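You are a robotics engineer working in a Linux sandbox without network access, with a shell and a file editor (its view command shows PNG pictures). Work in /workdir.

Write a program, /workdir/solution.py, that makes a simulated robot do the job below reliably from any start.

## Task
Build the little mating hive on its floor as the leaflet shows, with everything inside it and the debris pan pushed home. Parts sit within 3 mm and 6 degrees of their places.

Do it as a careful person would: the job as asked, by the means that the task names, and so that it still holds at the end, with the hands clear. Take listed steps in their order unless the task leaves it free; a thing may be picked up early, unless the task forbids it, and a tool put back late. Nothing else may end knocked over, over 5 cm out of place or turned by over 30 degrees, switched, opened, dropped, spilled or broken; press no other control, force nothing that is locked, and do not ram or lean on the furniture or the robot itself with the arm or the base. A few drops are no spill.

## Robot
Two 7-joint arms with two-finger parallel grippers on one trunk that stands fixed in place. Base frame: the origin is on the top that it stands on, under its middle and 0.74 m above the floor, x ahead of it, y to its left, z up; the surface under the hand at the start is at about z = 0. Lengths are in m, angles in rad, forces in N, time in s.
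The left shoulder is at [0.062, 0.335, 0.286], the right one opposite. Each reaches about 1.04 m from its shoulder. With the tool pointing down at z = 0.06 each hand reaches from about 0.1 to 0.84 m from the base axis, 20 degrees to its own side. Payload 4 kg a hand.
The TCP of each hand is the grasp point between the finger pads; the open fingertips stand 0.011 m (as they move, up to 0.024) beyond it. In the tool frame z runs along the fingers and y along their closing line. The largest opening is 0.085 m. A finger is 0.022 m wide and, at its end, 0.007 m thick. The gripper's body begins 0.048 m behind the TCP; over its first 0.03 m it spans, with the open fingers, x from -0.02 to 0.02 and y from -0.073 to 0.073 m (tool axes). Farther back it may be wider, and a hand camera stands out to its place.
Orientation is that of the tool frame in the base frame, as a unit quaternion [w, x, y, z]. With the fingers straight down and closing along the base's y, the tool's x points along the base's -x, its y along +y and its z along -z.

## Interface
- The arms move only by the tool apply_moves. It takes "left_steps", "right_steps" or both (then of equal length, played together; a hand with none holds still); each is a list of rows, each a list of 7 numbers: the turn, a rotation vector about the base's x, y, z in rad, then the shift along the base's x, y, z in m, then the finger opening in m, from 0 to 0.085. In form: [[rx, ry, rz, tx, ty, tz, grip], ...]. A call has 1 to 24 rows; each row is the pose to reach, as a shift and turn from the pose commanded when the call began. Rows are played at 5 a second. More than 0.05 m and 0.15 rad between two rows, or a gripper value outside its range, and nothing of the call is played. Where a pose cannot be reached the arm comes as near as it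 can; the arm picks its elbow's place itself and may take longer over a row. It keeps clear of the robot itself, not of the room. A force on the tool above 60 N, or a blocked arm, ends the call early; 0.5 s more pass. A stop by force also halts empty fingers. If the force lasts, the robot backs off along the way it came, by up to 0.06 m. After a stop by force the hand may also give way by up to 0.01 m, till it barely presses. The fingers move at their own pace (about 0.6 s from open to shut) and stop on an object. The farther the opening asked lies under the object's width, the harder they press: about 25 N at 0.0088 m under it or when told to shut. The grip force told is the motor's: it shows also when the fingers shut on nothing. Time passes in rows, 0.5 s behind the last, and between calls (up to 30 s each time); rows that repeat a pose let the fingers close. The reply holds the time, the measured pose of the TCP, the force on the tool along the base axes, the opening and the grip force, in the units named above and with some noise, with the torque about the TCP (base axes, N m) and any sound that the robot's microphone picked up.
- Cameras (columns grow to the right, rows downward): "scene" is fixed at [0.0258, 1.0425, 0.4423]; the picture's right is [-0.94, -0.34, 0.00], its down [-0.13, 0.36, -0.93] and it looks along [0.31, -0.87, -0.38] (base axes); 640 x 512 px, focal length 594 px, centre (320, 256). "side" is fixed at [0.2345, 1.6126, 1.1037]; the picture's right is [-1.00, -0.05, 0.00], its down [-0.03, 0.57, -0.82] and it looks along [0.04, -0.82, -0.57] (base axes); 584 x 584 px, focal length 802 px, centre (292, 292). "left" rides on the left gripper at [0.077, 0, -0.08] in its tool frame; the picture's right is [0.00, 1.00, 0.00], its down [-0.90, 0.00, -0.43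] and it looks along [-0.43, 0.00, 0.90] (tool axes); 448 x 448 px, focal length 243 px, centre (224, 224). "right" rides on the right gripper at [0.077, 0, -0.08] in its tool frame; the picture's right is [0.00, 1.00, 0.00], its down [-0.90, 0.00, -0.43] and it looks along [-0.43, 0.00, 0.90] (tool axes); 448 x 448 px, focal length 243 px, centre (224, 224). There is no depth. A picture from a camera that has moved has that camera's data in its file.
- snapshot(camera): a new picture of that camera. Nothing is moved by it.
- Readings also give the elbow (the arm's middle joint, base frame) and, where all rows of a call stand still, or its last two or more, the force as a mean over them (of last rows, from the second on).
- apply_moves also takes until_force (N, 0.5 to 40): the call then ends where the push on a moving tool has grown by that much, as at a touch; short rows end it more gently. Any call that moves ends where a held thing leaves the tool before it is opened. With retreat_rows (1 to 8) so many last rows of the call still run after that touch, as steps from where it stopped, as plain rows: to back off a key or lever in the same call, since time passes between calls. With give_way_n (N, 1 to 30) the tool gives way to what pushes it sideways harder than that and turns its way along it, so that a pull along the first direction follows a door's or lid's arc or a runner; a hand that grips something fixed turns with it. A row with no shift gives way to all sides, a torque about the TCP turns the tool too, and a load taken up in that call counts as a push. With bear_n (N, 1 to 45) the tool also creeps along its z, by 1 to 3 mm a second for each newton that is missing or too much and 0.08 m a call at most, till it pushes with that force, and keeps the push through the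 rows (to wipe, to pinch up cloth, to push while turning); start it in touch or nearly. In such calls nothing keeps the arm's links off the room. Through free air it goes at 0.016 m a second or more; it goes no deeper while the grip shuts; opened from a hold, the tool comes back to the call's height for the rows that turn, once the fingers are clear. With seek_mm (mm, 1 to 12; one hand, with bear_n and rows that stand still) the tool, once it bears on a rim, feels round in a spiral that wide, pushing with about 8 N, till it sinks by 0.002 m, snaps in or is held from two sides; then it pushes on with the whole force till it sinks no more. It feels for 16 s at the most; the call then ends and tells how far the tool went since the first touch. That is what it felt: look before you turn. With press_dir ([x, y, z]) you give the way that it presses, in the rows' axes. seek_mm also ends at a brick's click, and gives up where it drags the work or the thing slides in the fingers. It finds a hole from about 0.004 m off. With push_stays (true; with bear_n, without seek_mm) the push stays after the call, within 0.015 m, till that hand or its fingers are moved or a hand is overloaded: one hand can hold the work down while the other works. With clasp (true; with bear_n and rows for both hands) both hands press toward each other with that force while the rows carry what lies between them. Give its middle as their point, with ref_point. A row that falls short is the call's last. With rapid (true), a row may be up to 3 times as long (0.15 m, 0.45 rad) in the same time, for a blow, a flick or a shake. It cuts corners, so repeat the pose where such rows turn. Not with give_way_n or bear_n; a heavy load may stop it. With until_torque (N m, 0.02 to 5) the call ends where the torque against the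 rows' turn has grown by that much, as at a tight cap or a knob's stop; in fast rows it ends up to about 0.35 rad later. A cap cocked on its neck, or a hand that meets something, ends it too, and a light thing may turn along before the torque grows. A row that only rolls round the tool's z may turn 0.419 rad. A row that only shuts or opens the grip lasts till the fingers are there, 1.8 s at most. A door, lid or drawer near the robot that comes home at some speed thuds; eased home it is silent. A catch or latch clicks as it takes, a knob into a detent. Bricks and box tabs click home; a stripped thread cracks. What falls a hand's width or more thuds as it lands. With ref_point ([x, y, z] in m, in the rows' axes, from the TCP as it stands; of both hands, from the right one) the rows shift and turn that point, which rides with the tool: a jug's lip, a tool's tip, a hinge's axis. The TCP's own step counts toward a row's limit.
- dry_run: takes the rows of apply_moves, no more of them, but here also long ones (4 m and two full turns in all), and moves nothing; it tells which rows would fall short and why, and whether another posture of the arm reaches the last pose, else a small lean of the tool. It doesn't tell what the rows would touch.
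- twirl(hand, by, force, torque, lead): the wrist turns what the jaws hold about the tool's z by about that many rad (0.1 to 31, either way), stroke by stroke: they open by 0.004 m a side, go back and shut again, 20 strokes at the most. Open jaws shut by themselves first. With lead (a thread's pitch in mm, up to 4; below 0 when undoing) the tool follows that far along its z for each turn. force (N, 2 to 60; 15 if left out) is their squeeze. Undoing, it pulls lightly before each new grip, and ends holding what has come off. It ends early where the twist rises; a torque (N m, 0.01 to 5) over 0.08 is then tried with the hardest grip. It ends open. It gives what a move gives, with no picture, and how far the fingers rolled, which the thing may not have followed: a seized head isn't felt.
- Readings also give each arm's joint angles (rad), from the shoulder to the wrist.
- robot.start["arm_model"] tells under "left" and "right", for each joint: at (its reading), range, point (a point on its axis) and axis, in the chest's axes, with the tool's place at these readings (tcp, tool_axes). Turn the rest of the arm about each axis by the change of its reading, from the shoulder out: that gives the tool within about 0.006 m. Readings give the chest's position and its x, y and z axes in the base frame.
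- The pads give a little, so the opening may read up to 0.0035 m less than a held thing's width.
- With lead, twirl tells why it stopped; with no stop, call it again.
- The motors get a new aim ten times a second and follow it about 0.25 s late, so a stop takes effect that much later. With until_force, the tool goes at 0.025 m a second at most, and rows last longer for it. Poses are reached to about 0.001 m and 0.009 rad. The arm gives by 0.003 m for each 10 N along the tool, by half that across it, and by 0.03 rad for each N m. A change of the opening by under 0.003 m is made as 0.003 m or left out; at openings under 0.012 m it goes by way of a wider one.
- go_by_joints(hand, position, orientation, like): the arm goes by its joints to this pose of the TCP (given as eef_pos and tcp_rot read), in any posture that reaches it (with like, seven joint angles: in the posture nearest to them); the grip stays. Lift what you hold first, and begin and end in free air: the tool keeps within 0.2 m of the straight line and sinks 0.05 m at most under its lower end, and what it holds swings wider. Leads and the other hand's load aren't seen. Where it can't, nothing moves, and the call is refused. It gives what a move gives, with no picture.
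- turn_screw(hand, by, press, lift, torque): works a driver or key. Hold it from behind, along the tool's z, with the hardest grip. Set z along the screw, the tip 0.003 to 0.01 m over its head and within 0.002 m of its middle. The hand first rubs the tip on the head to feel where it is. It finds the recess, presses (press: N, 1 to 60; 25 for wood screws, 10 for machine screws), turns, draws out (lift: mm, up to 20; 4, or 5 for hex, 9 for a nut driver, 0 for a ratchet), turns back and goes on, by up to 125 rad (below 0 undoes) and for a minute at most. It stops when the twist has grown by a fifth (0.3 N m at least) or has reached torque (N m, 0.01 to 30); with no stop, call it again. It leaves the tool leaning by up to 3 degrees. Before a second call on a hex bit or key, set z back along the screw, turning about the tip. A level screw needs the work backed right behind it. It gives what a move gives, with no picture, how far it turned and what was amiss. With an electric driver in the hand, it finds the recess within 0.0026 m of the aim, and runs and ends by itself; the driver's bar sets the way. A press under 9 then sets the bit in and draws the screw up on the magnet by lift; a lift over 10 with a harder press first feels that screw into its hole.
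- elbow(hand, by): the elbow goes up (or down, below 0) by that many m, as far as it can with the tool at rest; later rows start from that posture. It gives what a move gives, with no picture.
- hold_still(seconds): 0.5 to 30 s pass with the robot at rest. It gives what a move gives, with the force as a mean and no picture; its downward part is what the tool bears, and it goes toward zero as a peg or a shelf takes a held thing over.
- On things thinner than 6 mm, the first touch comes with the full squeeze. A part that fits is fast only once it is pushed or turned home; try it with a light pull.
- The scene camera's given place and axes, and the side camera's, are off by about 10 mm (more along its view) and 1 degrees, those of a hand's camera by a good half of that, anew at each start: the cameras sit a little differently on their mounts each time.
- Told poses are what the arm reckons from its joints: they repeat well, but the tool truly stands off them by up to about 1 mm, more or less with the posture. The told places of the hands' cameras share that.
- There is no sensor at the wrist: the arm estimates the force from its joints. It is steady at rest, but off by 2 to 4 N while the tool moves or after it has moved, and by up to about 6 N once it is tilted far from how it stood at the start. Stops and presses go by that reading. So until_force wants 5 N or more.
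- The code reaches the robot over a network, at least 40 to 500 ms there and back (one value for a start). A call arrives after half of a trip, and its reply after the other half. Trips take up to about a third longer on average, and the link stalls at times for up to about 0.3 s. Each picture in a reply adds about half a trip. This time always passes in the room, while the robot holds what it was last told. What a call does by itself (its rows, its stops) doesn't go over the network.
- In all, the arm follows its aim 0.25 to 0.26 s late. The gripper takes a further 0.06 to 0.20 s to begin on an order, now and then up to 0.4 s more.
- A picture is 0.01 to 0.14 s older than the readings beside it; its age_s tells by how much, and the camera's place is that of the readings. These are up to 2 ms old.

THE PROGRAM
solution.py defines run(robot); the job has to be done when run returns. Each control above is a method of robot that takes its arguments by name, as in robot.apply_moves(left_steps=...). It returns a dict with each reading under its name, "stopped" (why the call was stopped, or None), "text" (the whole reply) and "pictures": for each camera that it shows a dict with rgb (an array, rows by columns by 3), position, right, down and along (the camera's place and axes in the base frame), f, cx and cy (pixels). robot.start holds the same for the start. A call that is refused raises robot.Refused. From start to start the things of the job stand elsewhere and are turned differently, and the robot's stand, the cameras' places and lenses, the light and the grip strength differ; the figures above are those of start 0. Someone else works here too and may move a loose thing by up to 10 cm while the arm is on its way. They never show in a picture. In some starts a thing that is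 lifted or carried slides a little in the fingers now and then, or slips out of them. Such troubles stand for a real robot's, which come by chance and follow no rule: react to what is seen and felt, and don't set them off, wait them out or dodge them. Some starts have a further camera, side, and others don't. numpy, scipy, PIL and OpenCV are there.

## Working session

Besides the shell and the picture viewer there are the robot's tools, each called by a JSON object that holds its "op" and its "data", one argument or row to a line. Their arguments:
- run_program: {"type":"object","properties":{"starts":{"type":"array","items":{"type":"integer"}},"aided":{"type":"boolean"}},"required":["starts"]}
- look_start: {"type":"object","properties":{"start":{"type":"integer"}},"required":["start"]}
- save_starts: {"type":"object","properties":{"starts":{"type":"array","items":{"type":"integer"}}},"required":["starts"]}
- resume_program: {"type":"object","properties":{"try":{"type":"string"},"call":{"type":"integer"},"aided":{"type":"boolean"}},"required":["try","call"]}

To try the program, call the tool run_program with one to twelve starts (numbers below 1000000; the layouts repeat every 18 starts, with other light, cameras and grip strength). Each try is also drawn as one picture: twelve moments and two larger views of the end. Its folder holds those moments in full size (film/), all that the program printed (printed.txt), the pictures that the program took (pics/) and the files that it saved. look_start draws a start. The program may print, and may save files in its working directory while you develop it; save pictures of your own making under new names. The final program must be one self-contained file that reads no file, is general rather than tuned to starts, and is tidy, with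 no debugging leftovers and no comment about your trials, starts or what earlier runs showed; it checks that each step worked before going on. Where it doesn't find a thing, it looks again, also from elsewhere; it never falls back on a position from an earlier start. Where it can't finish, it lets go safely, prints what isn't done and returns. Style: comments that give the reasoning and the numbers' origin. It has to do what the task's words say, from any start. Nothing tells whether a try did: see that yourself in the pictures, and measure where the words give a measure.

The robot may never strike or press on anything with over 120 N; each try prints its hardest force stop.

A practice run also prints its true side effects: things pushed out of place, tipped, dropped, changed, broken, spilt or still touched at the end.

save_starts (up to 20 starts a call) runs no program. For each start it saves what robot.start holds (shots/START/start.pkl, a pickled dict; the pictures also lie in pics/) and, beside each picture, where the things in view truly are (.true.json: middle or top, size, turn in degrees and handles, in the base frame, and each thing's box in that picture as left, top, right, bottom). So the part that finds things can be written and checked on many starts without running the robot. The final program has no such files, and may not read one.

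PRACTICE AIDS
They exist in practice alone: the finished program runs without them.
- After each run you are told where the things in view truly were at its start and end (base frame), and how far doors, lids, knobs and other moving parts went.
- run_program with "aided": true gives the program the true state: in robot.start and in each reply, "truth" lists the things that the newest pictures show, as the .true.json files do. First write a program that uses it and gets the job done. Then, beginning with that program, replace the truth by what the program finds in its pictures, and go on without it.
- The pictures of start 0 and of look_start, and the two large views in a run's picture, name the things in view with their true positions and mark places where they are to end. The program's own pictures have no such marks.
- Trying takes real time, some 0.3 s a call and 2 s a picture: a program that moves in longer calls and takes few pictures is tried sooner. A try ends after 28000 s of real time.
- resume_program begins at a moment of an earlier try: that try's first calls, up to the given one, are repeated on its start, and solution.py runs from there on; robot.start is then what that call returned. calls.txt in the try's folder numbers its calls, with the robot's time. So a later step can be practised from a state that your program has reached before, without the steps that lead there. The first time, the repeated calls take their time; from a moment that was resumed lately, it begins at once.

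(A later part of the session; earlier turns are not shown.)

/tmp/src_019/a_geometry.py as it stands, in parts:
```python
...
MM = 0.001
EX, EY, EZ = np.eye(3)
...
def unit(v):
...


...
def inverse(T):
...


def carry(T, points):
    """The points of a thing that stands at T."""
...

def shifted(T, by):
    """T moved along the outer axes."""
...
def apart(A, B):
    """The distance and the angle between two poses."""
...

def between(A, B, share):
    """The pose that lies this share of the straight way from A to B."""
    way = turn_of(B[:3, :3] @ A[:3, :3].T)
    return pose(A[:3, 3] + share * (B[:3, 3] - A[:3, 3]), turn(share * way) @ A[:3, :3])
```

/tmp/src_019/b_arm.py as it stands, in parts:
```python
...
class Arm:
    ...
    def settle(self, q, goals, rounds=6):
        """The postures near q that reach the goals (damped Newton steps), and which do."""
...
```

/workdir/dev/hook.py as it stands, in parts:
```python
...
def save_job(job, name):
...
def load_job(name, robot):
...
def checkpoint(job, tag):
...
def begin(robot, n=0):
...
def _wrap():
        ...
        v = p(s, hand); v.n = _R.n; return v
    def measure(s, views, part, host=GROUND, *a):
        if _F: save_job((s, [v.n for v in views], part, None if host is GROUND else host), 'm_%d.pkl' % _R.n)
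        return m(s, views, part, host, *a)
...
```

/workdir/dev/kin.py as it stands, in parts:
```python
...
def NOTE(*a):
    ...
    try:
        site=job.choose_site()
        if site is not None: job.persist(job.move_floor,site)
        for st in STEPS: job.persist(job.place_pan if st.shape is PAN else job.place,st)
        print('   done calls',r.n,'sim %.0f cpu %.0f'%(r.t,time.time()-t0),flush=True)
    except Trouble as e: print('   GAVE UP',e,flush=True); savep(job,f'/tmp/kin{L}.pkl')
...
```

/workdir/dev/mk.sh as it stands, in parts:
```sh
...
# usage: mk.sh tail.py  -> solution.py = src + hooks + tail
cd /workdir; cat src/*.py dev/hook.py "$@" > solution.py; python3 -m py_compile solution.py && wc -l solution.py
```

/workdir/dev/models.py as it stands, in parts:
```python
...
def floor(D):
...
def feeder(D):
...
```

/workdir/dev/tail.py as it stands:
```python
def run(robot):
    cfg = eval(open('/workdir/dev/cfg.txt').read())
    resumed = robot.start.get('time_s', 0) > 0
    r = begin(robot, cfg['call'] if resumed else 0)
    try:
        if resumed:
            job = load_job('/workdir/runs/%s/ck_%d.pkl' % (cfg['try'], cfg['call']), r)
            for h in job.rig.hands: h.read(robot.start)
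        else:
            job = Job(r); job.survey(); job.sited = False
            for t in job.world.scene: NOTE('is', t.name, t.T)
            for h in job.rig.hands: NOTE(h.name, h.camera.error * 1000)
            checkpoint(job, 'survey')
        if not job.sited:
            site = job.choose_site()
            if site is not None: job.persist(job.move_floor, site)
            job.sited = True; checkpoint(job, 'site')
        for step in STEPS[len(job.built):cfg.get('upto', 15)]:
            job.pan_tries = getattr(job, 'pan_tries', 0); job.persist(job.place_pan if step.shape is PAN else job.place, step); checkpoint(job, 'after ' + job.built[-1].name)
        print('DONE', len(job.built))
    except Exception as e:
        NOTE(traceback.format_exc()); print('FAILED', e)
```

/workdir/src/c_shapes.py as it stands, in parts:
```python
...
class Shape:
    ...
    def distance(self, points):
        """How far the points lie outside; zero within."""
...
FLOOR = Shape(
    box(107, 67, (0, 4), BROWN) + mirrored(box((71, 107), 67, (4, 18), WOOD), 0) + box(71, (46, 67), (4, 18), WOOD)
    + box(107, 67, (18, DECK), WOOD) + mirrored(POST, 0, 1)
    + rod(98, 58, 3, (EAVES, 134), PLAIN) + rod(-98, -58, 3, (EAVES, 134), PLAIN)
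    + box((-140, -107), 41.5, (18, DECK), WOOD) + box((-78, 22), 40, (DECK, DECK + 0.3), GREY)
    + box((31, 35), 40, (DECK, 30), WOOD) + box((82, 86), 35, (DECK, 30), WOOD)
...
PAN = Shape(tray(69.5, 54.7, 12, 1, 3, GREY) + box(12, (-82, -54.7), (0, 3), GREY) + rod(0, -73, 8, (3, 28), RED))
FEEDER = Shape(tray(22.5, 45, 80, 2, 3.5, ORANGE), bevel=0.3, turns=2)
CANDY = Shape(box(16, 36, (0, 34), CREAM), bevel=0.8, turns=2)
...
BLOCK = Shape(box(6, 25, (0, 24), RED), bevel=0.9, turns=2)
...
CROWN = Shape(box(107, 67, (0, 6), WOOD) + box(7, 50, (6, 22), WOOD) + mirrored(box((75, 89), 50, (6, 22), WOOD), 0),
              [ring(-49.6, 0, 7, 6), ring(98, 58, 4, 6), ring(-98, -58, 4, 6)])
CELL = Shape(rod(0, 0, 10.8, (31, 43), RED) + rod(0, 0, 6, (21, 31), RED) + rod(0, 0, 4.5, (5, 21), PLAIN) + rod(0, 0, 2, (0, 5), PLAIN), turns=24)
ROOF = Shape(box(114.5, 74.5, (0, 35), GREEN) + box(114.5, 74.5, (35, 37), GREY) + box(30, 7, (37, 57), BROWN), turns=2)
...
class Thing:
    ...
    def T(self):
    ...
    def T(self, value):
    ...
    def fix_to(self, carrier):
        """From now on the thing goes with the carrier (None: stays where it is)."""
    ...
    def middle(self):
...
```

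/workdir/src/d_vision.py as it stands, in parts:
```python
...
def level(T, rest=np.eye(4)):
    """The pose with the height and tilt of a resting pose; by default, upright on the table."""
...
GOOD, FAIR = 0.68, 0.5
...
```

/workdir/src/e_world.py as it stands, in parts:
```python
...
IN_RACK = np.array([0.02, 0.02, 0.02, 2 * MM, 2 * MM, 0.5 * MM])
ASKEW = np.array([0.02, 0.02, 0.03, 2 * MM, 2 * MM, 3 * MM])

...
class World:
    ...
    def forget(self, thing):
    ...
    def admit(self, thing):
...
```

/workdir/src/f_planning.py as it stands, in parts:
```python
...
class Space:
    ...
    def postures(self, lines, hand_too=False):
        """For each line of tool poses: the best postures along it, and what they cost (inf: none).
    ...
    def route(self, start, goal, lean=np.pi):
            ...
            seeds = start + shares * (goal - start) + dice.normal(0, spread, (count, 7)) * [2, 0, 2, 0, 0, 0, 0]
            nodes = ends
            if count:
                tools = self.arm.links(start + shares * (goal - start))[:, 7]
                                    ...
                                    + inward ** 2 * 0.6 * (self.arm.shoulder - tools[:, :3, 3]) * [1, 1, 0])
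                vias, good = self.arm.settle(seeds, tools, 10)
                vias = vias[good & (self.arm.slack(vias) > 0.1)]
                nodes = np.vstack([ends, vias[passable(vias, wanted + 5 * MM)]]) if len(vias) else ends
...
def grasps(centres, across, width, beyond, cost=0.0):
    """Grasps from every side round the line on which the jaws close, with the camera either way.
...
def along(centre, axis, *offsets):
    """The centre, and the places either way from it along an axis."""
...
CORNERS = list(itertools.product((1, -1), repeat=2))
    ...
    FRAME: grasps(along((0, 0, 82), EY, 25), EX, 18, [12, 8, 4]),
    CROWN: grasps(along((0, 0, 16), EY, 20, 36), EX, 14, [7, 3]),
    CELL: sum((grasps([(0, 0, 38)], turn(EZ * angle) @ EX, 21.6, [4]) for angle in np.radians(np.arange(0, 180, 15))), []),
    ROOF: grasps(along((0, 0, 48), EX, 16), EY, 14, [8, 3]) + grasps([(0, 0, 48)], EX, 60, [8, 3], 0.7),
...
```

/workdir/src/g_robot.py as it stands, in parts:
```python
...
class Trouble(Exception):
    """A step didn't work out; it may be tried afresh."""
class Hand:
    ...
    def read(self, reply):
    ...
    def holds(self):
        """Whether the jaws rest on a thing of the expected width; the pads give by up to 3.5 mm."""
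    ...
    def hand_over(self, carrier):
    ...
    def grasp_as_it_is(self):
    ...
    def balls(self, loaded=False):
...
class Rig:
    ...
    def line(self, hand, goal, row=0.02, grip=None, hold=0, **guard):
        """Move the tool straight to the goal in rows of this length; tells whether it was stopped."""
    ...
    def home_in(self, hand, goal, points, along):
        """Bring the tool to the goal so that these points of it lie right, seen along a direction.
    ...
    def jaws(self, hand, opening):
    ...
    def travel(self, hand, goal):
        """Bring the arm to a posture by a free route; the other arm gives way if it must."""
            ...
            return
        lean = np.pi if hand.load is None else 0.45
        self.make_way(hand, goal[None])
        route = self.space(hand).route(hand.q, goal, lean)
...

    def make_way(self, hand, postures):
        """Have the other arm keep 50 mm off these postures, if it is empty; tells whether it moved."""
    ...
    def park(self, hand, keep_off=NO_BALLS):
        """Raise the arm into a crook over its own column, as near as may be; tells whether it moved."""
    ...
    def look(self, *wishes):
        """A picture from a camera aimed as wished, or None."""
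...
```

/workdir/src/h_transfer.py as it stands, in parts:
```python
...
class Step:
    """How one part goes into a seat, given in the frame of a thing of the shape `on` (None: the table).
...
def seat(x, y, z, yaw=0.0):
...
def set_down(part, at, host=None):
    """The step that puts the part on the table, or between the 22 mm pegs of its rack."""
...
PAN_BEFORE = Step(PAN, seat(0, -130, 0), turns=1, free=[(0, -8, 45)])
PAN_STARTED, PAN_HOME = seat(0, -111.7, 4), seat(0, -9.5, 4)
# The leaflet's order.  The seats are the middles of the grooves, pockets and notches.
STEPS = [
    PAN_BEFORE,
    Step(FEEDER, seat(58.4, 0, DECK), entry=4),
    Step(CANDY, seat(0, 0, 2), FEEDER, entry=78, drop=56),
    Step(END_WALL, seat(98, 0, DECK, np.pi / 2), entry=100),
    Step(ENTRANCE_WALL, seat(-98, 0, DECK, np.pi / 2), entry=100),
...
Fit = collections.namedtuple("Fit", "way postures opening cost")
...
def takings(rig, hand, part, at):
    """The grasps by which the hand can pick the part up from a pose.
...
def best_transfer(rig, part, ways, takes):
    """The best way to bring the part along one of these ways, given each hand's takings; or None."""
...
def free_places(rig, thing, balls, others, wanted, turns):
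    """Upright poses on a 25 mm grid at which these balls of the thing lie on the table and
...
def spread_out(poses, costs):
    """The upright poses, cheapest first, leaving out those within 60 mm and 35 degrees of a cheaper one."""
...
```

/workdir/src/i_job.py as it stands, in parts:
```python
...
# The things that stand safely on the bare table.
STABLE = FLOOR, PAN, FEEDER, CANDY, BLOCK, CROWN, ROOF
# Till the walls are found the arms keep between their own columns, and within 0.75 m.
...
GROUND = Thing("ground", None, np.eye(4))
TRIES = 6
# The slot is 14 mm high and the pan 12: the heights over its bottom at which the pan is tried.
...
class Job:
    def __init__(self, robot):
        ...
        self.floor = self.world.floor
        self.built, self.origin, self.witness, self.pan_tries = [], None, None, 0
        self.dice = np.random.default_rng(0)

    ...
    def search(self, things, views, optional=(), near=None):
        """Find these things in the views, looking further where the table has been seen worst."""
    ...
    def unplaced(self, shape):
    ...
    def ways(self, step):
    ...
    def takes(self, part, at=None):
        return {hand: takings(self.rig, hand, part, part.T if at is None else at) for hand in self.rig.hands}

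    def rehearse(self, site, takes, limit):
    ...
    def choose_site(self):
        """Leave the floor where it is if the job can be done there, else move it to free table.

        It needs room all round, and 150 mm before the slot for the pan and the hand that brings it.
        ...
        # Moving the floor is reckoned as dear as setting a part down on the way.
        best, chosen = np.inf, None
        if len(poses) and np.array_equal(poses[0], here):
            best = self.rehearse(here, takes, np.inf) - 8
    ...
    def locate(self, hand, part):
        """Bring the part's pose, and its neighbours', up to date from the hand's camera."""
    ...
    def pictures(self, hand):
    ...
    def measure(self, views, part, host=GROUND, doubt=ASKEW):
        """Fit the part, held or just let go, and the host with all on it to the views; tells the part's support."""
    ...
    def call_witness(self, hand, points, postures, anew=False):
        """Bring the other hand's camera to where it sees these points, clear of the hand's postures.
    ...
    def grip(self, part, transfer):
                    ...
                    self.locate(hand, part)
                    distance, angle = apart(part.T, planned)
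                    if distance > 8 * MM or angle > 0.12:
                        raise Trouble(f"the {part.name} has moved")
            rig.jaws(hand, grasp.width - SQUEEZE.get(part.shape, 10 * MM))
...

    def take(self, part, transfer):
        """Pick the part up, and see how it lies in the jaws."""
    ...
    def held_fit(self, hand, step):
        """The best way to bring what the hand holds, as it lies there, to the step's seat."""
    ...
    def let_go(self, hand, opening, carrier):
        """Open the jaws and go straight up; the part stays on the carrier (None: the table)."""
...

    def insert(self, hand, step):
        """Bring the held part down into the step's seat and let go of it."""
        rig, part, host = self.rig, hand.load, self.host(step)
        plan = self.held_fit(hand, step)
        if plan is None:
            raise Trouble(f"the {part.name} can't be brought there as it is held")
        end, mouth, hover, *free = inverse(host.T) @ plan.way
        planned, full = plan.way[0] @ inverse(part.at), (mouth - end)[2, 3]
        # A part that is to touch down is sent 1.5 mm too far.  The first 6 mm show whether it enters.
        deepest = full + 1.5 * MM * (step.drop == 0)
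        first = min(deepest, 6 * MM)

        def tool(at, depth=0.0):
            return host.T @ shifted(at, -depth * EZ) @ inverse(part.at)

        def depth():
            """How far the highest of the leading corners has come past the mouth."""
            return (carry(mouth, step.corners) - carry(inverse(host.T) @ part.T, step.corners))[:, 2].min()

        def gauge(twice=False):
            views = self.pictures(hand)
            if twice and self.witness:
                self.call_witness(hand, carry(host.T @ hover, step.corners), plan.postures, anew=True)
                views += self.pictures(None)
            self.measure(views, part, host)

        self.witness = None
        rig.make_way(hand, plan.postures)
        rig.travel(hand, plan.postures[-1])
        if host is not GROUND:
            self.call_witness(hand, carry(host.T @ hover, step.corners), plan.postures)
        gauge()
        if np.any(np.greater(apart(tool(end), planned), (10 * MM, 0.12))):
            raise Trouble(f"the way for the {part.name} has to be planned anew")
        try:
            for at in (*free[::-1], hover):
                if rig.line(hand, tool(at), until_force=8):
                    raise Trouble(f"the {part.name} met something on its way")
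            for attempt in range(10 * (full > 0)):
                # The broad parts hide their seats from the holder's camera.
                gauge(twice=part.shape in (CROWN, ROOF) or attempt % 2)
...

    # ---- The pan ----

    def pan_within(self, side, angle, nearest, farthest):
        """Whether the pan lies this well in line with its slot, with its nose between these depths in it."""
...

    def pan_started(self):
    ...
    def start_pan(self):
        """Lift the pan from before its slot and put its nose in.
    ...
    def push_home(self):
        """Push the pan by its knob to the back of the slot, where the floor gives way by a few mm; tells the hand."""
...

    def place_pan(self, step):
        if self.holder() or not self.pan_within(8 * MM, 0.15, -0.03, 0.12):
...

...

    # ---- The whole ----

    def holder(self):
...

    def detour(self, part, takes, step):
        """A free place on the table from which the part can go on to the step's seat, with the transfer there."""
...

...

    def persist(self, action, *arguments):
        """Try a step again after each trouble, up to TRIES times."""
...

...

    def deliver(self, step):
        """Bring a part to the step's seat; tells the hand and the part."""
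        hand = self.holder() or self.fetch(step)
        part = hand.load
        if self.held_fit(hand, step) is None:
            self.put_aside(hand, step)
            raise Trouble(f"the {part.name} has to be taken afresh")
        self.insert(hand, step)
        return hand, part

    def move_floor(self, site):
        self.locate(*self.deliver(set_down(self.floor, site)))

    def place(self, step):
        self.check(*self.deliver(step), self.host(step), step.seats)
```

```bash
cd /workdir && python3 - <<'E'
p='src/f_planning.py'; s=open(p).read()
s=s.replace("""                vias, good = self.arm.settle(seeds, tools, 10)
""","""                if lean < np.pi / 2:
                    tools[:, :3, :3] = Rotation.from_rotvec(np.cross(tools[:, :3, :3] @ uprights[0], EZ)).as_matrix() @ tools[:, :3, :3]
                vias, good = self.arm.settle(seeds, tools, 10)
""")
open(p,'w').write(s)
p='src/g_robot.py'; s=open(p).read()
s=s.replace("""        lean = np.pi if hand.load is None else 0.45
""","""        # A large part that is tipped may swing round in the jaws.
        lean = 0.45 if hand.load and hand.load.shape.radius > 0.05 else np.pi
""")
open(p,'w').write(s)
p='src/i_job.py'; s=open(p).read()
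a=s.index("    def detour(self"); b=s.index("    def persist(self")
s=s[:a]+'''    def detour(self, part, takes, step=None):
        """The step to a free place on the table and the transfer there; with a step, the part must get on from there to its seat."""
        rig, options = self.rig, []
        others = [thing for thing in self.world.scene if thing is not part and thing.on is not part]
        for spot in itertools.islice(spread_out(*free_places(rig, part, part.shape.balls[:30], others, 0.07, 8)), 400):
            first = best_transfer(rig, part, self.ways(set_down(part, spot)), takes)
            second = first and best_transfer(rig, part, self.ways(step or set_down(part, spot)), self.takes(part, spot))
            if second:
                options.append((first.cost + second.cost, set_down(part, spot), first))
            if len(options) == 8:
                break
        return min(options, key=lambda option: option[0])[1:] if options else (None, None)

    def plan(self, step):
        """A part for the step, and the transfer (or None) to its seat or to a place on the way."""
        # One that sits badly in the hive comes before its spare twins.
        parts = self.unplaced(step.shape)
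        parts = [part for part in parts if part.on is self.floor] or parts
        takes = {part: self.takes(part) for part in parts}
        options = [(best_transfer(self.rig, part, self.ways(step), takes[part]), part) for part in parts]
        transfer, part = min(options, key=lambda option: option[0].cost if option[0] else np.inf)
        if part.shape in STABLE and any(takes[part].values()) and (transfer is None or transfer.cost > 12):
            transfer = self.detour(part, takes[part], step)[1] or transfer
        return part, transfer

    def fetch(self, step):
        """Take a part for the step, or else a loose part that is in its way; tells the hand."""
        world = self.world
        wanted, transfer = part, _ = self.plan(step)
        ends = wanted.middle(), self.ways(step)[0][0, :3, 3]
        loose = [thing for thing in world.scene if thing.shape in STABLE and thing.on is None and thing not in (wanted, self.floor)]
        for other in loose:
            if transfer is None and other.shape.distance(carry(inverse(other.T), np.array(ends))).min() < 0.15:
                world.forget(other)
                freed = self.plan(step)[1]
                world.admit(other)
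                part, transfer = other, freed and self.detour(other, self.takes(other))[1]
        if transfer is None:
            raise Trouble(f"no hand can bring the {wanted.name} to its place")
        self.take(part, transfer)
        return transfer.hand

    def put_aside(self, hand, step=None):
        """Set the held part where it can be taken afresh, for the step if there is one."""
        part, aside = hand.load, None
        if part.shape in STABLE:
            aside = self.detour(part, {hand: {hand.grasp_as_it_is(): Fit(None, hand.q[None], 0, 0)}}, step)[0]
        if not (aside or self.origin):
            raise Trouble(f"there is nowhere to put the {part.name}")
        self.insert(hand, aside or self.origin)
        self.locate(hand, part)

'''+s[b:]
s=s.replace("""        if self.held_fit(hand, step) is None:
            self.put_aside(hand, step)
""","""        if part.shape is not step.shape or self.held_fit(hand, step) is None:
            self.put_aside(hand, step if part.shape is step.shape else None)
""")
s=s.replace("STABLE = FLOOR, PAN, FEEDER, CANDY, BLOCK, CROWN, ROOF","STABLE = FLOOR, PAN, FEEDER, CANDY, BLOCK, CROWN, CELL, ROOF").replace("TRIES = 6","TRIES = 8")
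open(p,'w').write(s)
E
timeout 570 python3 dev/kin.py "[7,14]" v > /tmp/k1.txt 2>&1 & timeout 570 python3 dev/kin.py "[11,4]" v > /tmp/k2.txt 2>&1; wait; cat /tmp/k1.txt /tmp/k2.txt | cut -c1-150 | grep -v "lean 0.0\|lean 12"
```

```text
== 7
    TAKE entrance block left lean 60.0 [-12.45    0.     24.188] [-0. -1. -0.] open 85.0 cost 11.0
    TROUBLE the entrance block has to be taken afresh
    TAKE crown board right lean 36.0 [ 0.     12.9106 33.77  ] [-1. -0. -0.] open 38.0 cost 3.4
    TAKE queen cell left lean 48.0 [13.3248  7.6931 51.8538] [ 0.5   -0.866 -0.   ] open 45.6 cost 5.4
   done calls 368 sim 685 cpu 110
== 14
    TAKE feeder right lean 36.0 [  0.     -26.8475  72.6721] [-1. -0. -0.] open 69.0 cost 4.3
    TROUBLE the feeder has to be taken afresh
    TAKE entrance block left lean 24.0 [-11.4742   0.      33.7873] [0. 1. 0.] open 74.0 cost 3.5
   done calls 353 sim 719 cpu 162
== 11
    TAKE feeder left lean 24.0 [ 0.     -3.3544 73.5341] [-1. -0. -0.] open 69.0 cost 2.2
    TAKE queen cell left lean 36.0 [11.7549 -3.1497 54.75  ] [0.2588 0.9659 0.    ] open 45.6 cost 4.4
    TROUBLE the queen cell has to be taken afresh
    TAKE entrance block left lean 48.0 [ 0.     31.0858 31.3841] [-1. -0. -0.] open 57.0 cost 9.7
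    TROUBLE the entrance block has to be taken afresh
    TROUBLE no hand can bring the crown board to its place
    TROUBLE no hand can bring the crown board to its place
    TROUBLE no hand can bring the crown board to its place
    TROUBLE no hand can bring the crown board to its place
    TROUBLE no hand can bring the crown board to its place
    TROUBLE no hand can bring the crown board to its place
    TROUBLE no hand can bring the crown board to its place
    TROUBLE no hand can bring the crown board to its place
   GAVE UP no hand can bring the crown board to its place
== 4
    TAKE entrance block left lean 48.0 [-13.656   0.     29.296] [0. 1. 0.] open 74.0 cost 6.6
    TROUBLE the entrance block has to be taken afresh
    TAKE crown board left lean 36.0 [ 0.     48.9106 33.77  ] [-1. -0. -0.] open 38.0 cost 5.0
   done calls 364 sim 707 cpu 104
```

```bash
cd /workdir && python3 - <<'E'
p='src/f_planning.py'; s=open(p).read()
s=s.replace("""    CROWN: grasps(along((0, 0, 16), EY, 20, 36), EX, 14, [7, 3]),
""","""    # The crown board hangs level from its middle batten only; the others serve to fetch it from afar.
    CROWN: (grasps(along((0, 0, 16), EY, 20, 36), EX, 14, [7, 3])
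            + sum((grasps([(82 * a, 36 * b, 17.5)], EX, 14, [5], 9.0) for a, b in CORNERS), [])),
""")
open(p,'w').write(s)
p='src/i_job.py'; s=open(p).read()
a=s.index("    def detour(self"); b=s.index("    def persist(self")
s=s[:a]+'''    def detour(self, part, takes, step=None, limit=np.inf):
        """The step to a free place on the table, and the transfer there; or twice None.

        With a step, the part must get on from there to that seat, at a cost under the limit.
        """
        rig, options = self.rig, []
        others = [thing for thing in self.world.scene if thing is not part and thing.on is not part]
        for spot in itertools.islice(spread_out(*free_places(rig, part, part.shape.balls[:30], others, 0.07, 8)), 400):
            first = best_transfer(rig, part, self.ways(set_down(part, spot)), takes)
            second = first and best_transfer(rig, part, self.ways(step or set_down(part, spot)), self.takes(part, spot))
            if second:
                options.append((second.cost >= limit, first.cost + second.cost, set_down(part, spot), first))
            if len(options) == 8:
                break
        too_dear, _, aside, transfer = min(options, key=lambda option: option[:2], default=[True] * 4)
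        return (None, None) if too_dear else (aside, transfer)

    def plan(self, step):
        """A part for the step, its transfer (or None), and whether that goes to the table first."""
        # One that sits badly in the hive comes before its spare twins.
        parts = self.unplaced(step.shape)
        parts = [part for part in parts if part.on is self.floor] or parts
        takes = {part: self.takes(part) for part in parts}
        options = [(best_transfer(self.rig, part, self.ways(step), takes[part]), part) for part in parts]
        transfer, part = min(options, key=lambda option: option[0].cost if option[0] else np.inf)
        cost = transfer.cost if transfer else np.inf
        if part.shape in STABLE and any(takes[part].values()) and cost > 11:
            staging = self.detour(part, takes[part], step, cost - 6)[1]
            return part, staging or transfer, bool(staging)
        return part, transfer, False

    def fetch(self, step):
        """Take a part for the step, or else a loose part that is in its way; tells the hand."""
        world = self.world
        wanted, transfer, self.staging = part, _, _ = self.plan(step)
        ends = np.array([wanted.middle(), self.ways(step)[0][0, :3, 3]])
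        for other in [thing for thing in world.scene if thing.shape in STABLE and thing.on is None and thing not in (wanted, self.floor)]:
            if transfer is None and other.shape.distance(carry(inverse(other.T), ends)).min() < 0.15:
                world.forget(other)
                freed = self.plan(step)[1]
                world.admit(other)
                part, transfer, self.staging = other, freed and self.detour(other, self.takes(other))[1], True
        if transfer is None:
            raise Trouble(f"no hand can bring the {wanted.name} to its place")
        self.take(part, transfer)
        return transfer.hand

    def put_aside(self, hand, step=None):
        """Set the held part where it can be taken afresh, for the step if there is one."""
        part, aside = hand.load, None
        if part.shape in STABLE:
            aside = self.detour(part, {hand: {hand.grasp_as_it_is(): Fit(None, hand.q[None], 0, 0)}}, step)[0]
        if not (aside or self.origin):
            raise Trouble(f"there is nowhere to put the {part.name}")
        self.insert(hand, aside or self.origin)
        self.locate(hand, part)

'''+s[b:]
s=s.replace("if part.shape is not step.shape or self.held_fit(hand, step) is None:","if self.staging or self.held_fit(hand, step) is None:")
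s=s.replace("self.built, self.origin, self.witness, self.pan_tries = [], None, None, 0","self.built, self.origin, self.witness, self.staging, self.pan_tries = [], None, None, False, 0")
open(p,'w').write(s)
E
sed -i 's/job.pan_tries = getattr(job, .pan_tries., 0); //' dev/tail.py
timeout 570 python3 dev/kin.py "[11]" v > /tmp/k2.txt 2>&1 & timeout 570 python3 dev/sv.py 019_start1 019_start4 019_start17 017_start0 > /tmp/k1.txt 2>&1;  wait; cat /tmp/k1.txt /tmp/k2.txt | cut -c1-250 | grep -v "lean 0.0\|lean 12"
```

```text
== 019_start1 12 cpu 17 23 13 missing []
   left [ 2.2 -3.5  3.7 -3.6 -0.2  0.2] [ 1.8 -0.6  1.7 -4.3  0.   0.2] slip rms [1.8 1.5 0.7 0.5 0.7 0.4]
   right [ 8.  -2.  11.3 -2.5  0.3 -6.5] [ 7.5 -1.5  8.7 -2.5 -0.4 -6.2] slip rms [1.6 2.2 1.3 0.5 0.7 0.7]
   sup [np.float64(0.77), np.float64(0.75), np.float64(0.71), np.float64(0.75), np.float64(0.77), np.float64(0.75), np.float64(0.75), np.float64(0.76), np.float64(0.77), np.float64(0.78), np.float64(0.81), np.float64(0.82)]
    floor -1.4,0.1 (0.79) board -0.9,0.9 (0.87) pan 0.0,0.8 (0.80) roof -1.3,0.5 (0.68) feede -1.7,-0.0 (0.73) candy -1.8,0.6 (0.72) block -1.1,0.7 (0.86) cell -0.5,0.6 (0.79)
== 019_start4 12 cpu 8 15 7 missing ['cell stand']
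   left [ 8.8 -7.7 -3.5  3.6 -2.9  0.7] [ 9.4 -7.8 -4.4  3.7 -3.   1.2] slip rms [0.7 0.8 0.3 0.3 0.5 0.3]
   right [ 3.5  7.7 -9.3  4.5  5.7 -5.6] [ 3.3  8.  -7.8  4.2  5.1 -6.2] slip rms [0.4 0.3 0.5 0.2 0.5 0.4]
   sup [np.float64(0.66), 0.0, np.float64(0.65), np.float64(0.63), np.float64(0.73), np.float64(0.71), np.float64(0.8), np.float64(0.78), np.float64(0.74), np.float64(0.72), np.float64(0.82), np.float64(0.77)]
    floor -0.2,-0.4 (0.77) board -0.3,-1.8 (0.79) pan -1.0,-2.0 (0.76) roof -0.6,0.1 (0.79) feede -1.3,-2.6 (0.76) candy -1.4,1.0 (0.80) block 0.3,-0.6 (0.73) cell 0.7,-0.2 (0.82)
== 019_start17 12 cpu 8 28 10 missing []
   left [ 0.2 -2.7 -4.3  4.   0.1 -5.8] [-0.5 -2.  -5.4  4.   0.  -6.1] slip rms [0.7 0.8 0.5 0.1 0.2 0.3]
   right [-11.4 -11.8  -5.7  -2.6  -3.9   1.5] [-10.1 -11.9  -6.6  -2.4  -3.3   2.7] slip rms [0.9 0.9 0.5 0.4 0.2 0.3]
   sup [np.float64(0.81), np.float64(0.78), np.float64(0.77), np.float64(0.73), np.float64(0.76), np.float64(0.78), np.float64(0.68), np.float64(0.68), np.float64(0.81), np.float64(0.8), np.float64(0.77), np.float64(0.75)]
    floor -0.1,0.1 (0.78) board -0.1,1.0 (0.82) pan -0.8,0.0 (0.79) roof -0.4,0.4 (0.72) feede -1.8,-2.7 (0.77) candy -1.2,-0.7 (0.82) block -0.5,0.8 (0.80) cell -0.6,0.7 (0.78)
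== 017_start0 12 cpu 7 21 11 missing []
   left [  2.   10.3 -13.9   5.6  -5.6  -2.3] [  2.9  10.2 -13.4   5.5  -5.2  -1.3] slip rms [0.8 0.6 0.5 0.2 0.2 0.6]
   right [-18.6   2.1  -2.8  -2.2  -3.1 -13.5] [-17.5   1.9  -1.2  -2.4  -2.9 -13.7] slip rms [1.2 0.8 0.8 0.4 0.4 0.1]
   sup [np.float64(0.78), np.float64(0.77), np.float64(0.74), np.float64(0.75), np.float64(0.81), np.float64(0.77), np.float64(0.74), np.float64(0.74), np.float64(0.74), np.float64(0.7), np.float64(0.79), np.float64(0.76)]
    floor 0.3,-0.2 (0.74) board 0.6,1.7 (0.80) pan 1.2,1.2 (0.82) roof 1.8,1.3 (0.70) feede 2.2,-0.2 (0.84) candy 1.7,0.4 (0.81) block -0.3,2.4 (0.76) cell -0.6,2.0 (0.81)
== 11
    TAKE feeder left lean 24.0 [ 0.     -3.3544 73.5341] [-1. -0. -0.] open 69.0 cost 2.2
    TAKE queen cell left lean 36.0 [11.7549 -3.1497 54.75  ] [0.2588 0.9659 0.    ] open 45.6 cost 4.4
    TROUBLE the queen cell has to be taken afresh
    TAKE entrance block left lean 48.0 [ 0.     31.0858 31.3841] [-1. -0. -0.] open 57.0 cost 9.7
    TROUBLE the entrance block has to be taken afresh
    TAKE crown board right lean 48.0 [82.     50.8368 30.8591] [-1. -0. -0.] open 38.0 cost 15.0
    TROUBLE the crown board has to be taken afresh
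   done calls 403 sim 774 cpu 176
```

```bash
cd /workdir && grep -h CHECKPOINT runs/019_start1/notes.txt runs/019_start4/notes.txt runs/019_start17/notes.txt; grep -n "^57[7-9]\|^58[0-2]" runs/019_start1/calls.txt | cut -c1-150
```

```text
[43] CHECKPOINT survey cpu 53 wall 236
[43] CHECKPOINT site cpu 68 wall 251
[140] CHECKPOINT after debris pan cpu 79 wall 512
[176] CHECKPOINT after feeder cpu 106 wall 655
[225] CHECKPOINT after candy cpu 115 wall 771
[294] CHECKPOINT after end wall cpu 140 wall 987
[347] CHECKPOINT after entrance wall cpu 150 wall 1123
[412] CHECKPOINT after side wall cpu 164 wall 1310
[468] CHECKPOINT after side wall cpu 174 wall 1467
[519] CHECKPOINT after excluder cpu 186 wall 1605
[580] CHECKPOINT after entrance block cpu 232 wall 1835
[42] CHECKPOINT survey cpu 39 wall 201
[42] CHECKPOINT site cpu 55 wall 232
[126] CHECKPOINT after debris pan cpu 82 wall 512
[173] CHECKPOINT after feeder cpu 90 wall 648
[220] CHECKPOINT after candy cpu 101 wall 806
[270] CHECKPOINT after end wall cpu 113 wall 948
[318] CHECKPOINT after entrance wall cpu 121 wall 1088
[366] CHECKPOINT after side wall cpu 130 wall 1237
[415] CHECKPOINT after side wall cpu 140 wall 1383
[464] CHECKPOINT after excluder cpu 152 wall 1525
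[42] CHECKPOINT survey cpu 46 wall 202
[42] CHECKPOINT site cpu 61 wall 232
[129] CHECKPOINT after debris pan cpu 71 wall 479
577:577 1188.8 s apply_moves
578:578 1190.0 s hold_still
579:579 1190.1 s snapshot
580:580 1198.8 s go_by_joints
581:581 1200.2 s apply_moves
582:582 1201.0 s apply_moves
```

```bash
cd /workdir && cp -r src /tmp/src_020pre && python3 - <<'E'
p='src/i_job.py'; s=open(p).read()

# ---- insert, tidied
a=s.index("    def insert(self, hand, step):"); b=s.index("    # ---- The pan ----")
s=s[:a]+'''    def insert(self, hand, step):
        """Bring the held part down into the step's seat and let go of it."""
        rig, part, host = self.rig, hand.load, self.host(step)
        plan = self.held_fit(hand, step)
        if plan is None:
            raise Trouble(f"the {part.name} can't be brought there as it is held")
        end, mouth, hover, *free = inverse(host.T) @ plan.way
        planned, full = plan.way[0] @ inverse(part.at), (mouth - end)[2, 3]
        # A part that is to touch down is sent 1.5 mm too far.  The first 6 mm show whether it enters.
        deepest = full + 1.5 * MM * (step.drop == 0)
        first = min(deepest, 6 * MM)

        def tool(at, depth=0.0):
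            return host.T @ shifted(at, -depth * EZ) @ inverse(part.at)

        def depth():
            """How far the highest of the leading corners has come past the mouth."""
            return (carry(mouth, step.corners) - carry(inverse(host.T) @ part.T, step.corners))[:, 2].min()

        def gauge(twice=False):
            views = self.pictures(hand)
            if twice and self.witness:
                self.call_witness(hand, carry(host.T @ hover, step.corners), plan.postures, anew=True)
                views += self.pictures(None)
            self.measure(views, part, host)

        def enter():
            for attempt in range(8):
                # The broad parts hide their seats from the holder's camera.
                gauge(twice=part.shape in (CROWN, ROOF) or attempt % 2)
                # The pictures may be off by a few tenths of a millimetre, which is all the
                # play that the grooves have: so further tries scatter ever more widely.
                scatter = self.dice.normal(0, 0.3 * MM * attempt ** 0.5, 3) * [1, 1, 0]
                rig.home_in(hand, tool(shifted(hover, scatter)), carry(part.at, step.corners), EZ)
                NOTE("lined up", attempt, inverse(host.T) @ part.T)
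                stopped = rig.line(hand, shifted(hand.aim, -EZ * (first + (hover - mouth)[2, 3])), MM, until_force=6)
                # A part that lands on a rim may slide or turn in the jaws unfelt.
                gauge()
                NOTE("entered", bool(stopped), depth() * 1000, hand.force)
                if depth() > min(full, first) - 2 * MM:
                    return
                rig.line(hand, tool(hover), 4 * MM)
            self.staging = True
            raise Trouble(f"the {part.name} won't go in")

        def sink():
            for _ in range(3):
                if depth() < full - 8 * MM:
                    rig.line(hand, tool(mouth, full - 4 * MM), until_force=10)
                if depth() > full - 8 * MM:
                    rig.line(hand, tool(mouth, deepest), MM, until_force=7)
                NOTE("seated", depth() * 1000, inverse(host.T) @ part.T, hand.force)
                if depth() < full - 2 * MM:
                    gauge()
                if depth() > full - 2 * MM:
                    return
                rig.line(hand, tool(mouth, depth() - 3 * MM), 2 * MM)
            raise Trouble(f"the {part.name} sticks")

        self.witness = None
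        rig.make_way(hand, plan.postures)
        rig.travel(hand, plan.postures[-1])
        if host is not GROUND:
            self.call_witness(hand, carry(host.T @ hover, step.corners), plan.postures)
        gauge()
        if differ(tool(end), planned, 10 * MM, 0.12):
            raise Trouble(f"the way for the {part.name} has to be planned anew")
        try:
            for at in (*free[::-1], hover):
                if rig.line(hand, tool(at), until_force=8):
                    raise Trouble(f"the {part.name} met something on its way")
            if full > 0:
                enter()
            if full == 0 or deepest > first:
                sink()
        except Trouble:
            for at in [hover] * int(depth() > -4 * MM) + free:
                rig.line(hand, tool(at))
            raise
        self.let_go(hand, plan.opening, None if host is GROUND or step is PAN_BEFORE else host.on or host)
        # The part has sunk from where it was let go to its seat's level.
        part.T = level(part.T, host.T @ step.seat)

'''+s[b:]

s=s.replace("""                    distance, angle = apart(part.T, planned)
                    if distance > 8 * MM or angle > 0.12:
""","""                    if differ(part.T, planned, 8 * MM, 0.12):
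""")

a=s.index("    def place_pan(self, step):"); b=s.index("    # ---- The whole ----")
s=s[:a]+'''    def place_pan(self):
        pan = self.world.pan
        if pan.on is self.floor and self.looks_seated(pan, PAN_IN):
            return
        if self.holder() or not self.pan_within(8 * MM, 0.15, -0.03, 0.12):
            self.settle_floor()
            self.locate(*self.deliver(PAN_BEFORE))
        if not self.pan_started():
            self.start_pan()
        self.check(self.pictures(self.push_home()), pan, PAN_IN)

    # ---- Checking ----

    def seen_near(self, views, part, host, doubt=ASKEW):
        """Measure a part that has been let go; if it doesn't show where it should, it has to be looked for."""
        found = self.measure(views, part, host, doubt)
        if found.length > 60 and found.score < 0.3:
            part.fix_to(None)
            self.world.forget(part)
            raise Trouble(f"the {part.name} isn't where it was let go")
        return found

    def check(self, views, part, step):
        """See that the part lies in the step's seat, and count it as built in."""
        host = self.host(step)
        found = self.seen_near(views, part, host, IN_SLOT if part.shape is PAN else ASKEW)
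        distance, angle = min((apart(inverse(host.T) @ part.T, seat) for seat in step.seats), key=lambda found: found[1])
        NOTE("CHECK", part.name, distance * 1000, np.degrees(angle), np.array(found))
        # The job allows 3 mm and 6 degrees.  The candy has only to lie in the feeder.
        if part.shape is not CANDY and (distance > 2.7 * MM or angle > 0.08 and part.shape is not CELL):
            raise Trouble(f"the {part.name} sits {distance / MM:.1f} mm and {math.degrees(angle):.0f} degrees off its place")
        self.built.append(part)

    def look_twice(self, part):
        """Pictures of the part from two directions, as square to each other as may be."""
        points, views = carry(part.T, part.shape.balls[:30, :3]), []
        for _ in range(2):
            sights = unit(np.reshape([view.T[:3, 3] - part.middle() for view in views], (-1, 3)))
            view = self.rig.look(points, 0.14 + part.shape.radius, None, lambda directions: 3 * abs(directions @ sights.T).sum(1))
            views += [view] if view else []
        return views

    def looks_seated(self, part, step):
        """Look afresh at a part that seemed to sit badly, before it is taken out again."""
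        try:
            self.check(self.look_twice(part), part, step)
        except Trouble:
            if part not in self.world.scene:
                raise
        return part in self.built

'''+s[b:]

a=s.index("    def persist(self")
s=s[:a]+'''    def deliver(self, step):
        """Bring a part to the step's seat; tells the hand and the part."""
        hand = self.holder() or self.fetch(step)
        part = hand.load
        if self.staging or self.held_fit(hand, step) is None:
            self.put_aside(hand, step if part.shape is step.shape else None)
            raise Trouble(f"the {part.name} has to be taken afresh")
        self.insert(hand, step)
        return hand, part

    def settle_floor(self):
        """Have the floor stand where the job can be done, also if someone has moved it."""
        def astray():
            return self.site is None or differ(self.floor.T, self.site, 0.03, 0.3)

        hand = self.holder()
        if hand is None and astray():
            self.site = self.choose_site()
        if hand.load is self.floor if hand else astray():
            self.locate(*self.deliver(set_down(self.floor, self.site)))

    def place(self, step):
        if not any(part.on is self.floor and self.looks_seated(part, step) for part in self.unplaced(step.shape)):
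            hand, part = self.deliver(step)
            self.check(self.pictures(hand), part, step)

    def find_fallen(self, hand):
        """A part that has left the jaws has most likely dropped into the seat or the rack below it."""
        world, part = self.world, hand.load
        hand.hand_over(None)
        self.let_go(hand, hand.grasp.width + 12 * MM, None)
        seats = [(self.host(step), seat) for step in (self.origin, *STEPS) if step and step.shape is part.shape for seat in step.seats]
        below = [(host, host.T @ seat) for host, seat in seats if not differ(level(part.T, host.T @ seat), host.T @ seat, 0.025, 0.5)]
        for host, part.T in below[:1]:
            part.fix_to(None if host is GROUND or part.shape is PAN else host.on or host)
            if self.measure(self.look_twice(part), part, host).score > FAIR:
                return
        part.fix_to(None)
        world.forget(part)

    def recover(self):
        """Look for what has been lost from the jaws or from sight."""
        world, hand = self.world, self.holder()
        if hand and not hand.holds():
            self.find_fallen(hand)
        lost = [thing for thing in world.things if thing.on is None and thing not in world.scene and thing is not world.stand]
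        if lost:
            self.search(lost, [], near=(lost[0].middle(), 0.25))

    def persist(self, action, *arguments):
        """Try a step again after each trouble, up to TRIES times."""
        for attempt in range(TRIES):
            try:
                if attempt:
                    self.recover()
                return action(*arguments)
            except Trouble as trouble:
                last = trouble
                NOTE("TROUBLE", trouble)
        raise last

    def build(self):
        self.persist(self.survey)
        self.persist(self.place_pan)
        for step in STEPS[1:]:
            self.persist(self.place, step)

    def stand_back(self):
        """Put down what is still held, and draw the arms up out of the way."""
        rig, hand = self.rig, self.holder()
        if hand and hand.holds():
            with contextlib.suppress(Trouble):
                self.put_aside(hand)
        if hand and hand.load:
            # With nowhere to take it, the part is lowered till it rests.
            if hand.holds():
                rig.line(hand, shifted(hand.aim, -EZ * hand.aim[2, 3]), until_force=6)
            self.let_go(hand, hand.grasp.width + 12 * MM, None)
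        for hand in rig.hands:
            if self.floor in self.world.scene:
                rig.park(hand, np.array([[*self.floor.middle(), 0.25]]))


def run(robot):
    job = Job(robot)
    try:
        job.build()
    except Trouble as trouble:
        print(f"Stopped: {trouble}.")
    with contextlib.suppress(Trouble):
        job.stand_back()
    left = [thing.name for step in dict.fromkeys(step.shape for step in STEPS) for thing in job.unplaced(step)]
    print("Not in place: " + ", ".join(left) + "." if left else "The hive is built.")
'''
s=s.replace("""        self.built, self.origin, self.witness, self.staging, self.pan_tries = [], None, None, False, 0
""","""        self.built, self.site, self.witness, self.pan_tries = [], None, None, 0
        # Of the held part: the step that puts it back, and whether it is to be set down and taken afresh.
        self.origin, self.staging = None, False
        self.failures = collections.Counter()
""")
s=s.replace("""        return {hand: takings(self.rig, hand, part, part.T if at is None else at) for hand in self.rig.hands}
""","""        \"\"\"Each hand's ways to take the part; those that have failed before are dearer.\"\"\"
        return {hand: {grasp: found._replace(cost=found.cost + self.failures[hand, part] + self.failures[hand, grasp])
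                       for grasp, found in takings(self.rig, hand, part, part.T if at is None else at).items()}
                for hand in self.rig.hands}
""")
s=s.replace("""        self.take(part, transfer)
        return transfer.hand
""","""        try:
            self.take(part, transfer)
        except Trouble:
            self.failures.update({(transfer.hand, part): 0.3, (transfer.hand, transfer.grasp): 0.3})
            raise
        return transfer.hand
""")
s=s.replace("""        best, chosen = np.inf, None
""","""        best, chosen = np.inf, here
""")
s=s.replace('''        """Leave the floor where it is if the job can be done there, else move it to free table.
''','''        """Where to build: where the floor is, if the job can be done there, else on free table.
''')
open(p,'w').write(s)

p='src/a_geometry.py'; s=open(p).read()
s=s.replace('''def between(A, B, share):''','''def differ(A, B, distance, angle):
    """Whether two poses are more than this distance or this angle apart."""
    return bool(np.greater(apart(A, B), (distance, angle)).any())


def between(A, B, share):''')
open(p,'w').write(s)

p='src/h_transfer.py'; s=open(p).read()
s=s.replace("PAN_STARTED, PAN_HOME = seat(0, -111.7, 4), seat(0, -9.5, 4)\n","PAN_STARTED, PAN_HOME = seat(0, -111.7, 4), seat(0, -9.5, 4)\nPAN_IN = Step(PAN, PAN_HOME, turns=1)\n")
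open(p,'w').write(s)
p='src/e_world.py'; s=open(p).read()
s=s.replace("ASKEW = np","IN_SLOT = np.array([0.003, 0.003, 0.008, 0.7 * MM, 3 * MM, 0.4 * MM])\nASKEW = np")
open(p,'w').write(s)

open('dev/tail.py','w').write('''def run(robot):
    cfg = eval(open('/workdir/dev/cfg.txt').read())
    resumed = robot.start.get('time_s', 0) > 0
    r = begin(robot, cfg['call'] if resumed else 0)
    try:
        if resumed:
            job = load_job('/workdir/runs/%s/ck_%d.pkl' % (cfg['try'], cfg['call']), r)
            for h in job.rig.hands: h.read(robot.start)
        else:
            job = Job(r); job.persist(job.survey)
            for t in job.world.scene: NOTE('is', t.name, t.T)
            for h in job.rig.hands: NOTE(h.name, h.camera.error * 1000)
            checkpoint(job, 'survey')
        for step in STEPS[len(job.built):cfg.get('upto', 15)]:
            job.persist(job.place_pan) if step.shape is PAN else job.persist(job.place, step)
            checkpoint(job, 'after ' + job.built[-1].name)
        print('DONE', len(job.built))
    except Exception as e:
        NOTE(traceback.format_exc()); print('FAILED', e)
        save_job(job, 'fail.pkl')
    try: job.stand_back()
    except Exception as e: NOTE(traceback.format_exc())
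''')
s=open('dev/kin.py').read()
s=s.replace("""        site=job.choose_site()
        if site is not None: job.persist(job.move_floor,site)
        for st in STEPS: job.persist(job.place_pan if st.shape is PAN else job.place,st)
""","""        job.survey=lambda:None; job.build(); job.stand_back()
""")
open('dev/kin.py','w').write(s)
s=open('dev/hook.py').read()
s=s.replace("    def measure(s, views, part, host=GROUND, *a):\n        if _F: save_job((s, [v.n for v in views], part, None if host is GROUND else host), 'm_%d.pkl' % _R.n)","    def measure(s, views, part, host=GROUND, *a):\n        if _F: save_job((s, [v.n for v in views], part, None if host is GROUND else host), 'm_%d.pkl' % _R.n)")
open('dev/hook.py','w').write(s)
E
(timeout 570 python3 dev/kin.py "[0]" v > /tmp/k1.txt 2>&1 &  timeout 570 python3 dev/kin.py "[5]" v > /tmp/k2.txt 2>&1; wait); cat /tmp/k1.txt /tmp/k2.txt | cut -c1-150 | grep -v "lean 0.0\|lean 12"; dev/mk.sh dev/tail.py
```

```text
== 0
    TROUBLE the candy has to be taken afresh
   done calls 377 sim 746 cpu 164
== 5
    TAKE queen cell right lean 24.0 [-4.2106 -7.2929 56.9142] [-0.866  0.5    0.   ] open 45.6 cost 1.4
   done calls 340 sim 669 cpu 94
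2538 solution.py
```

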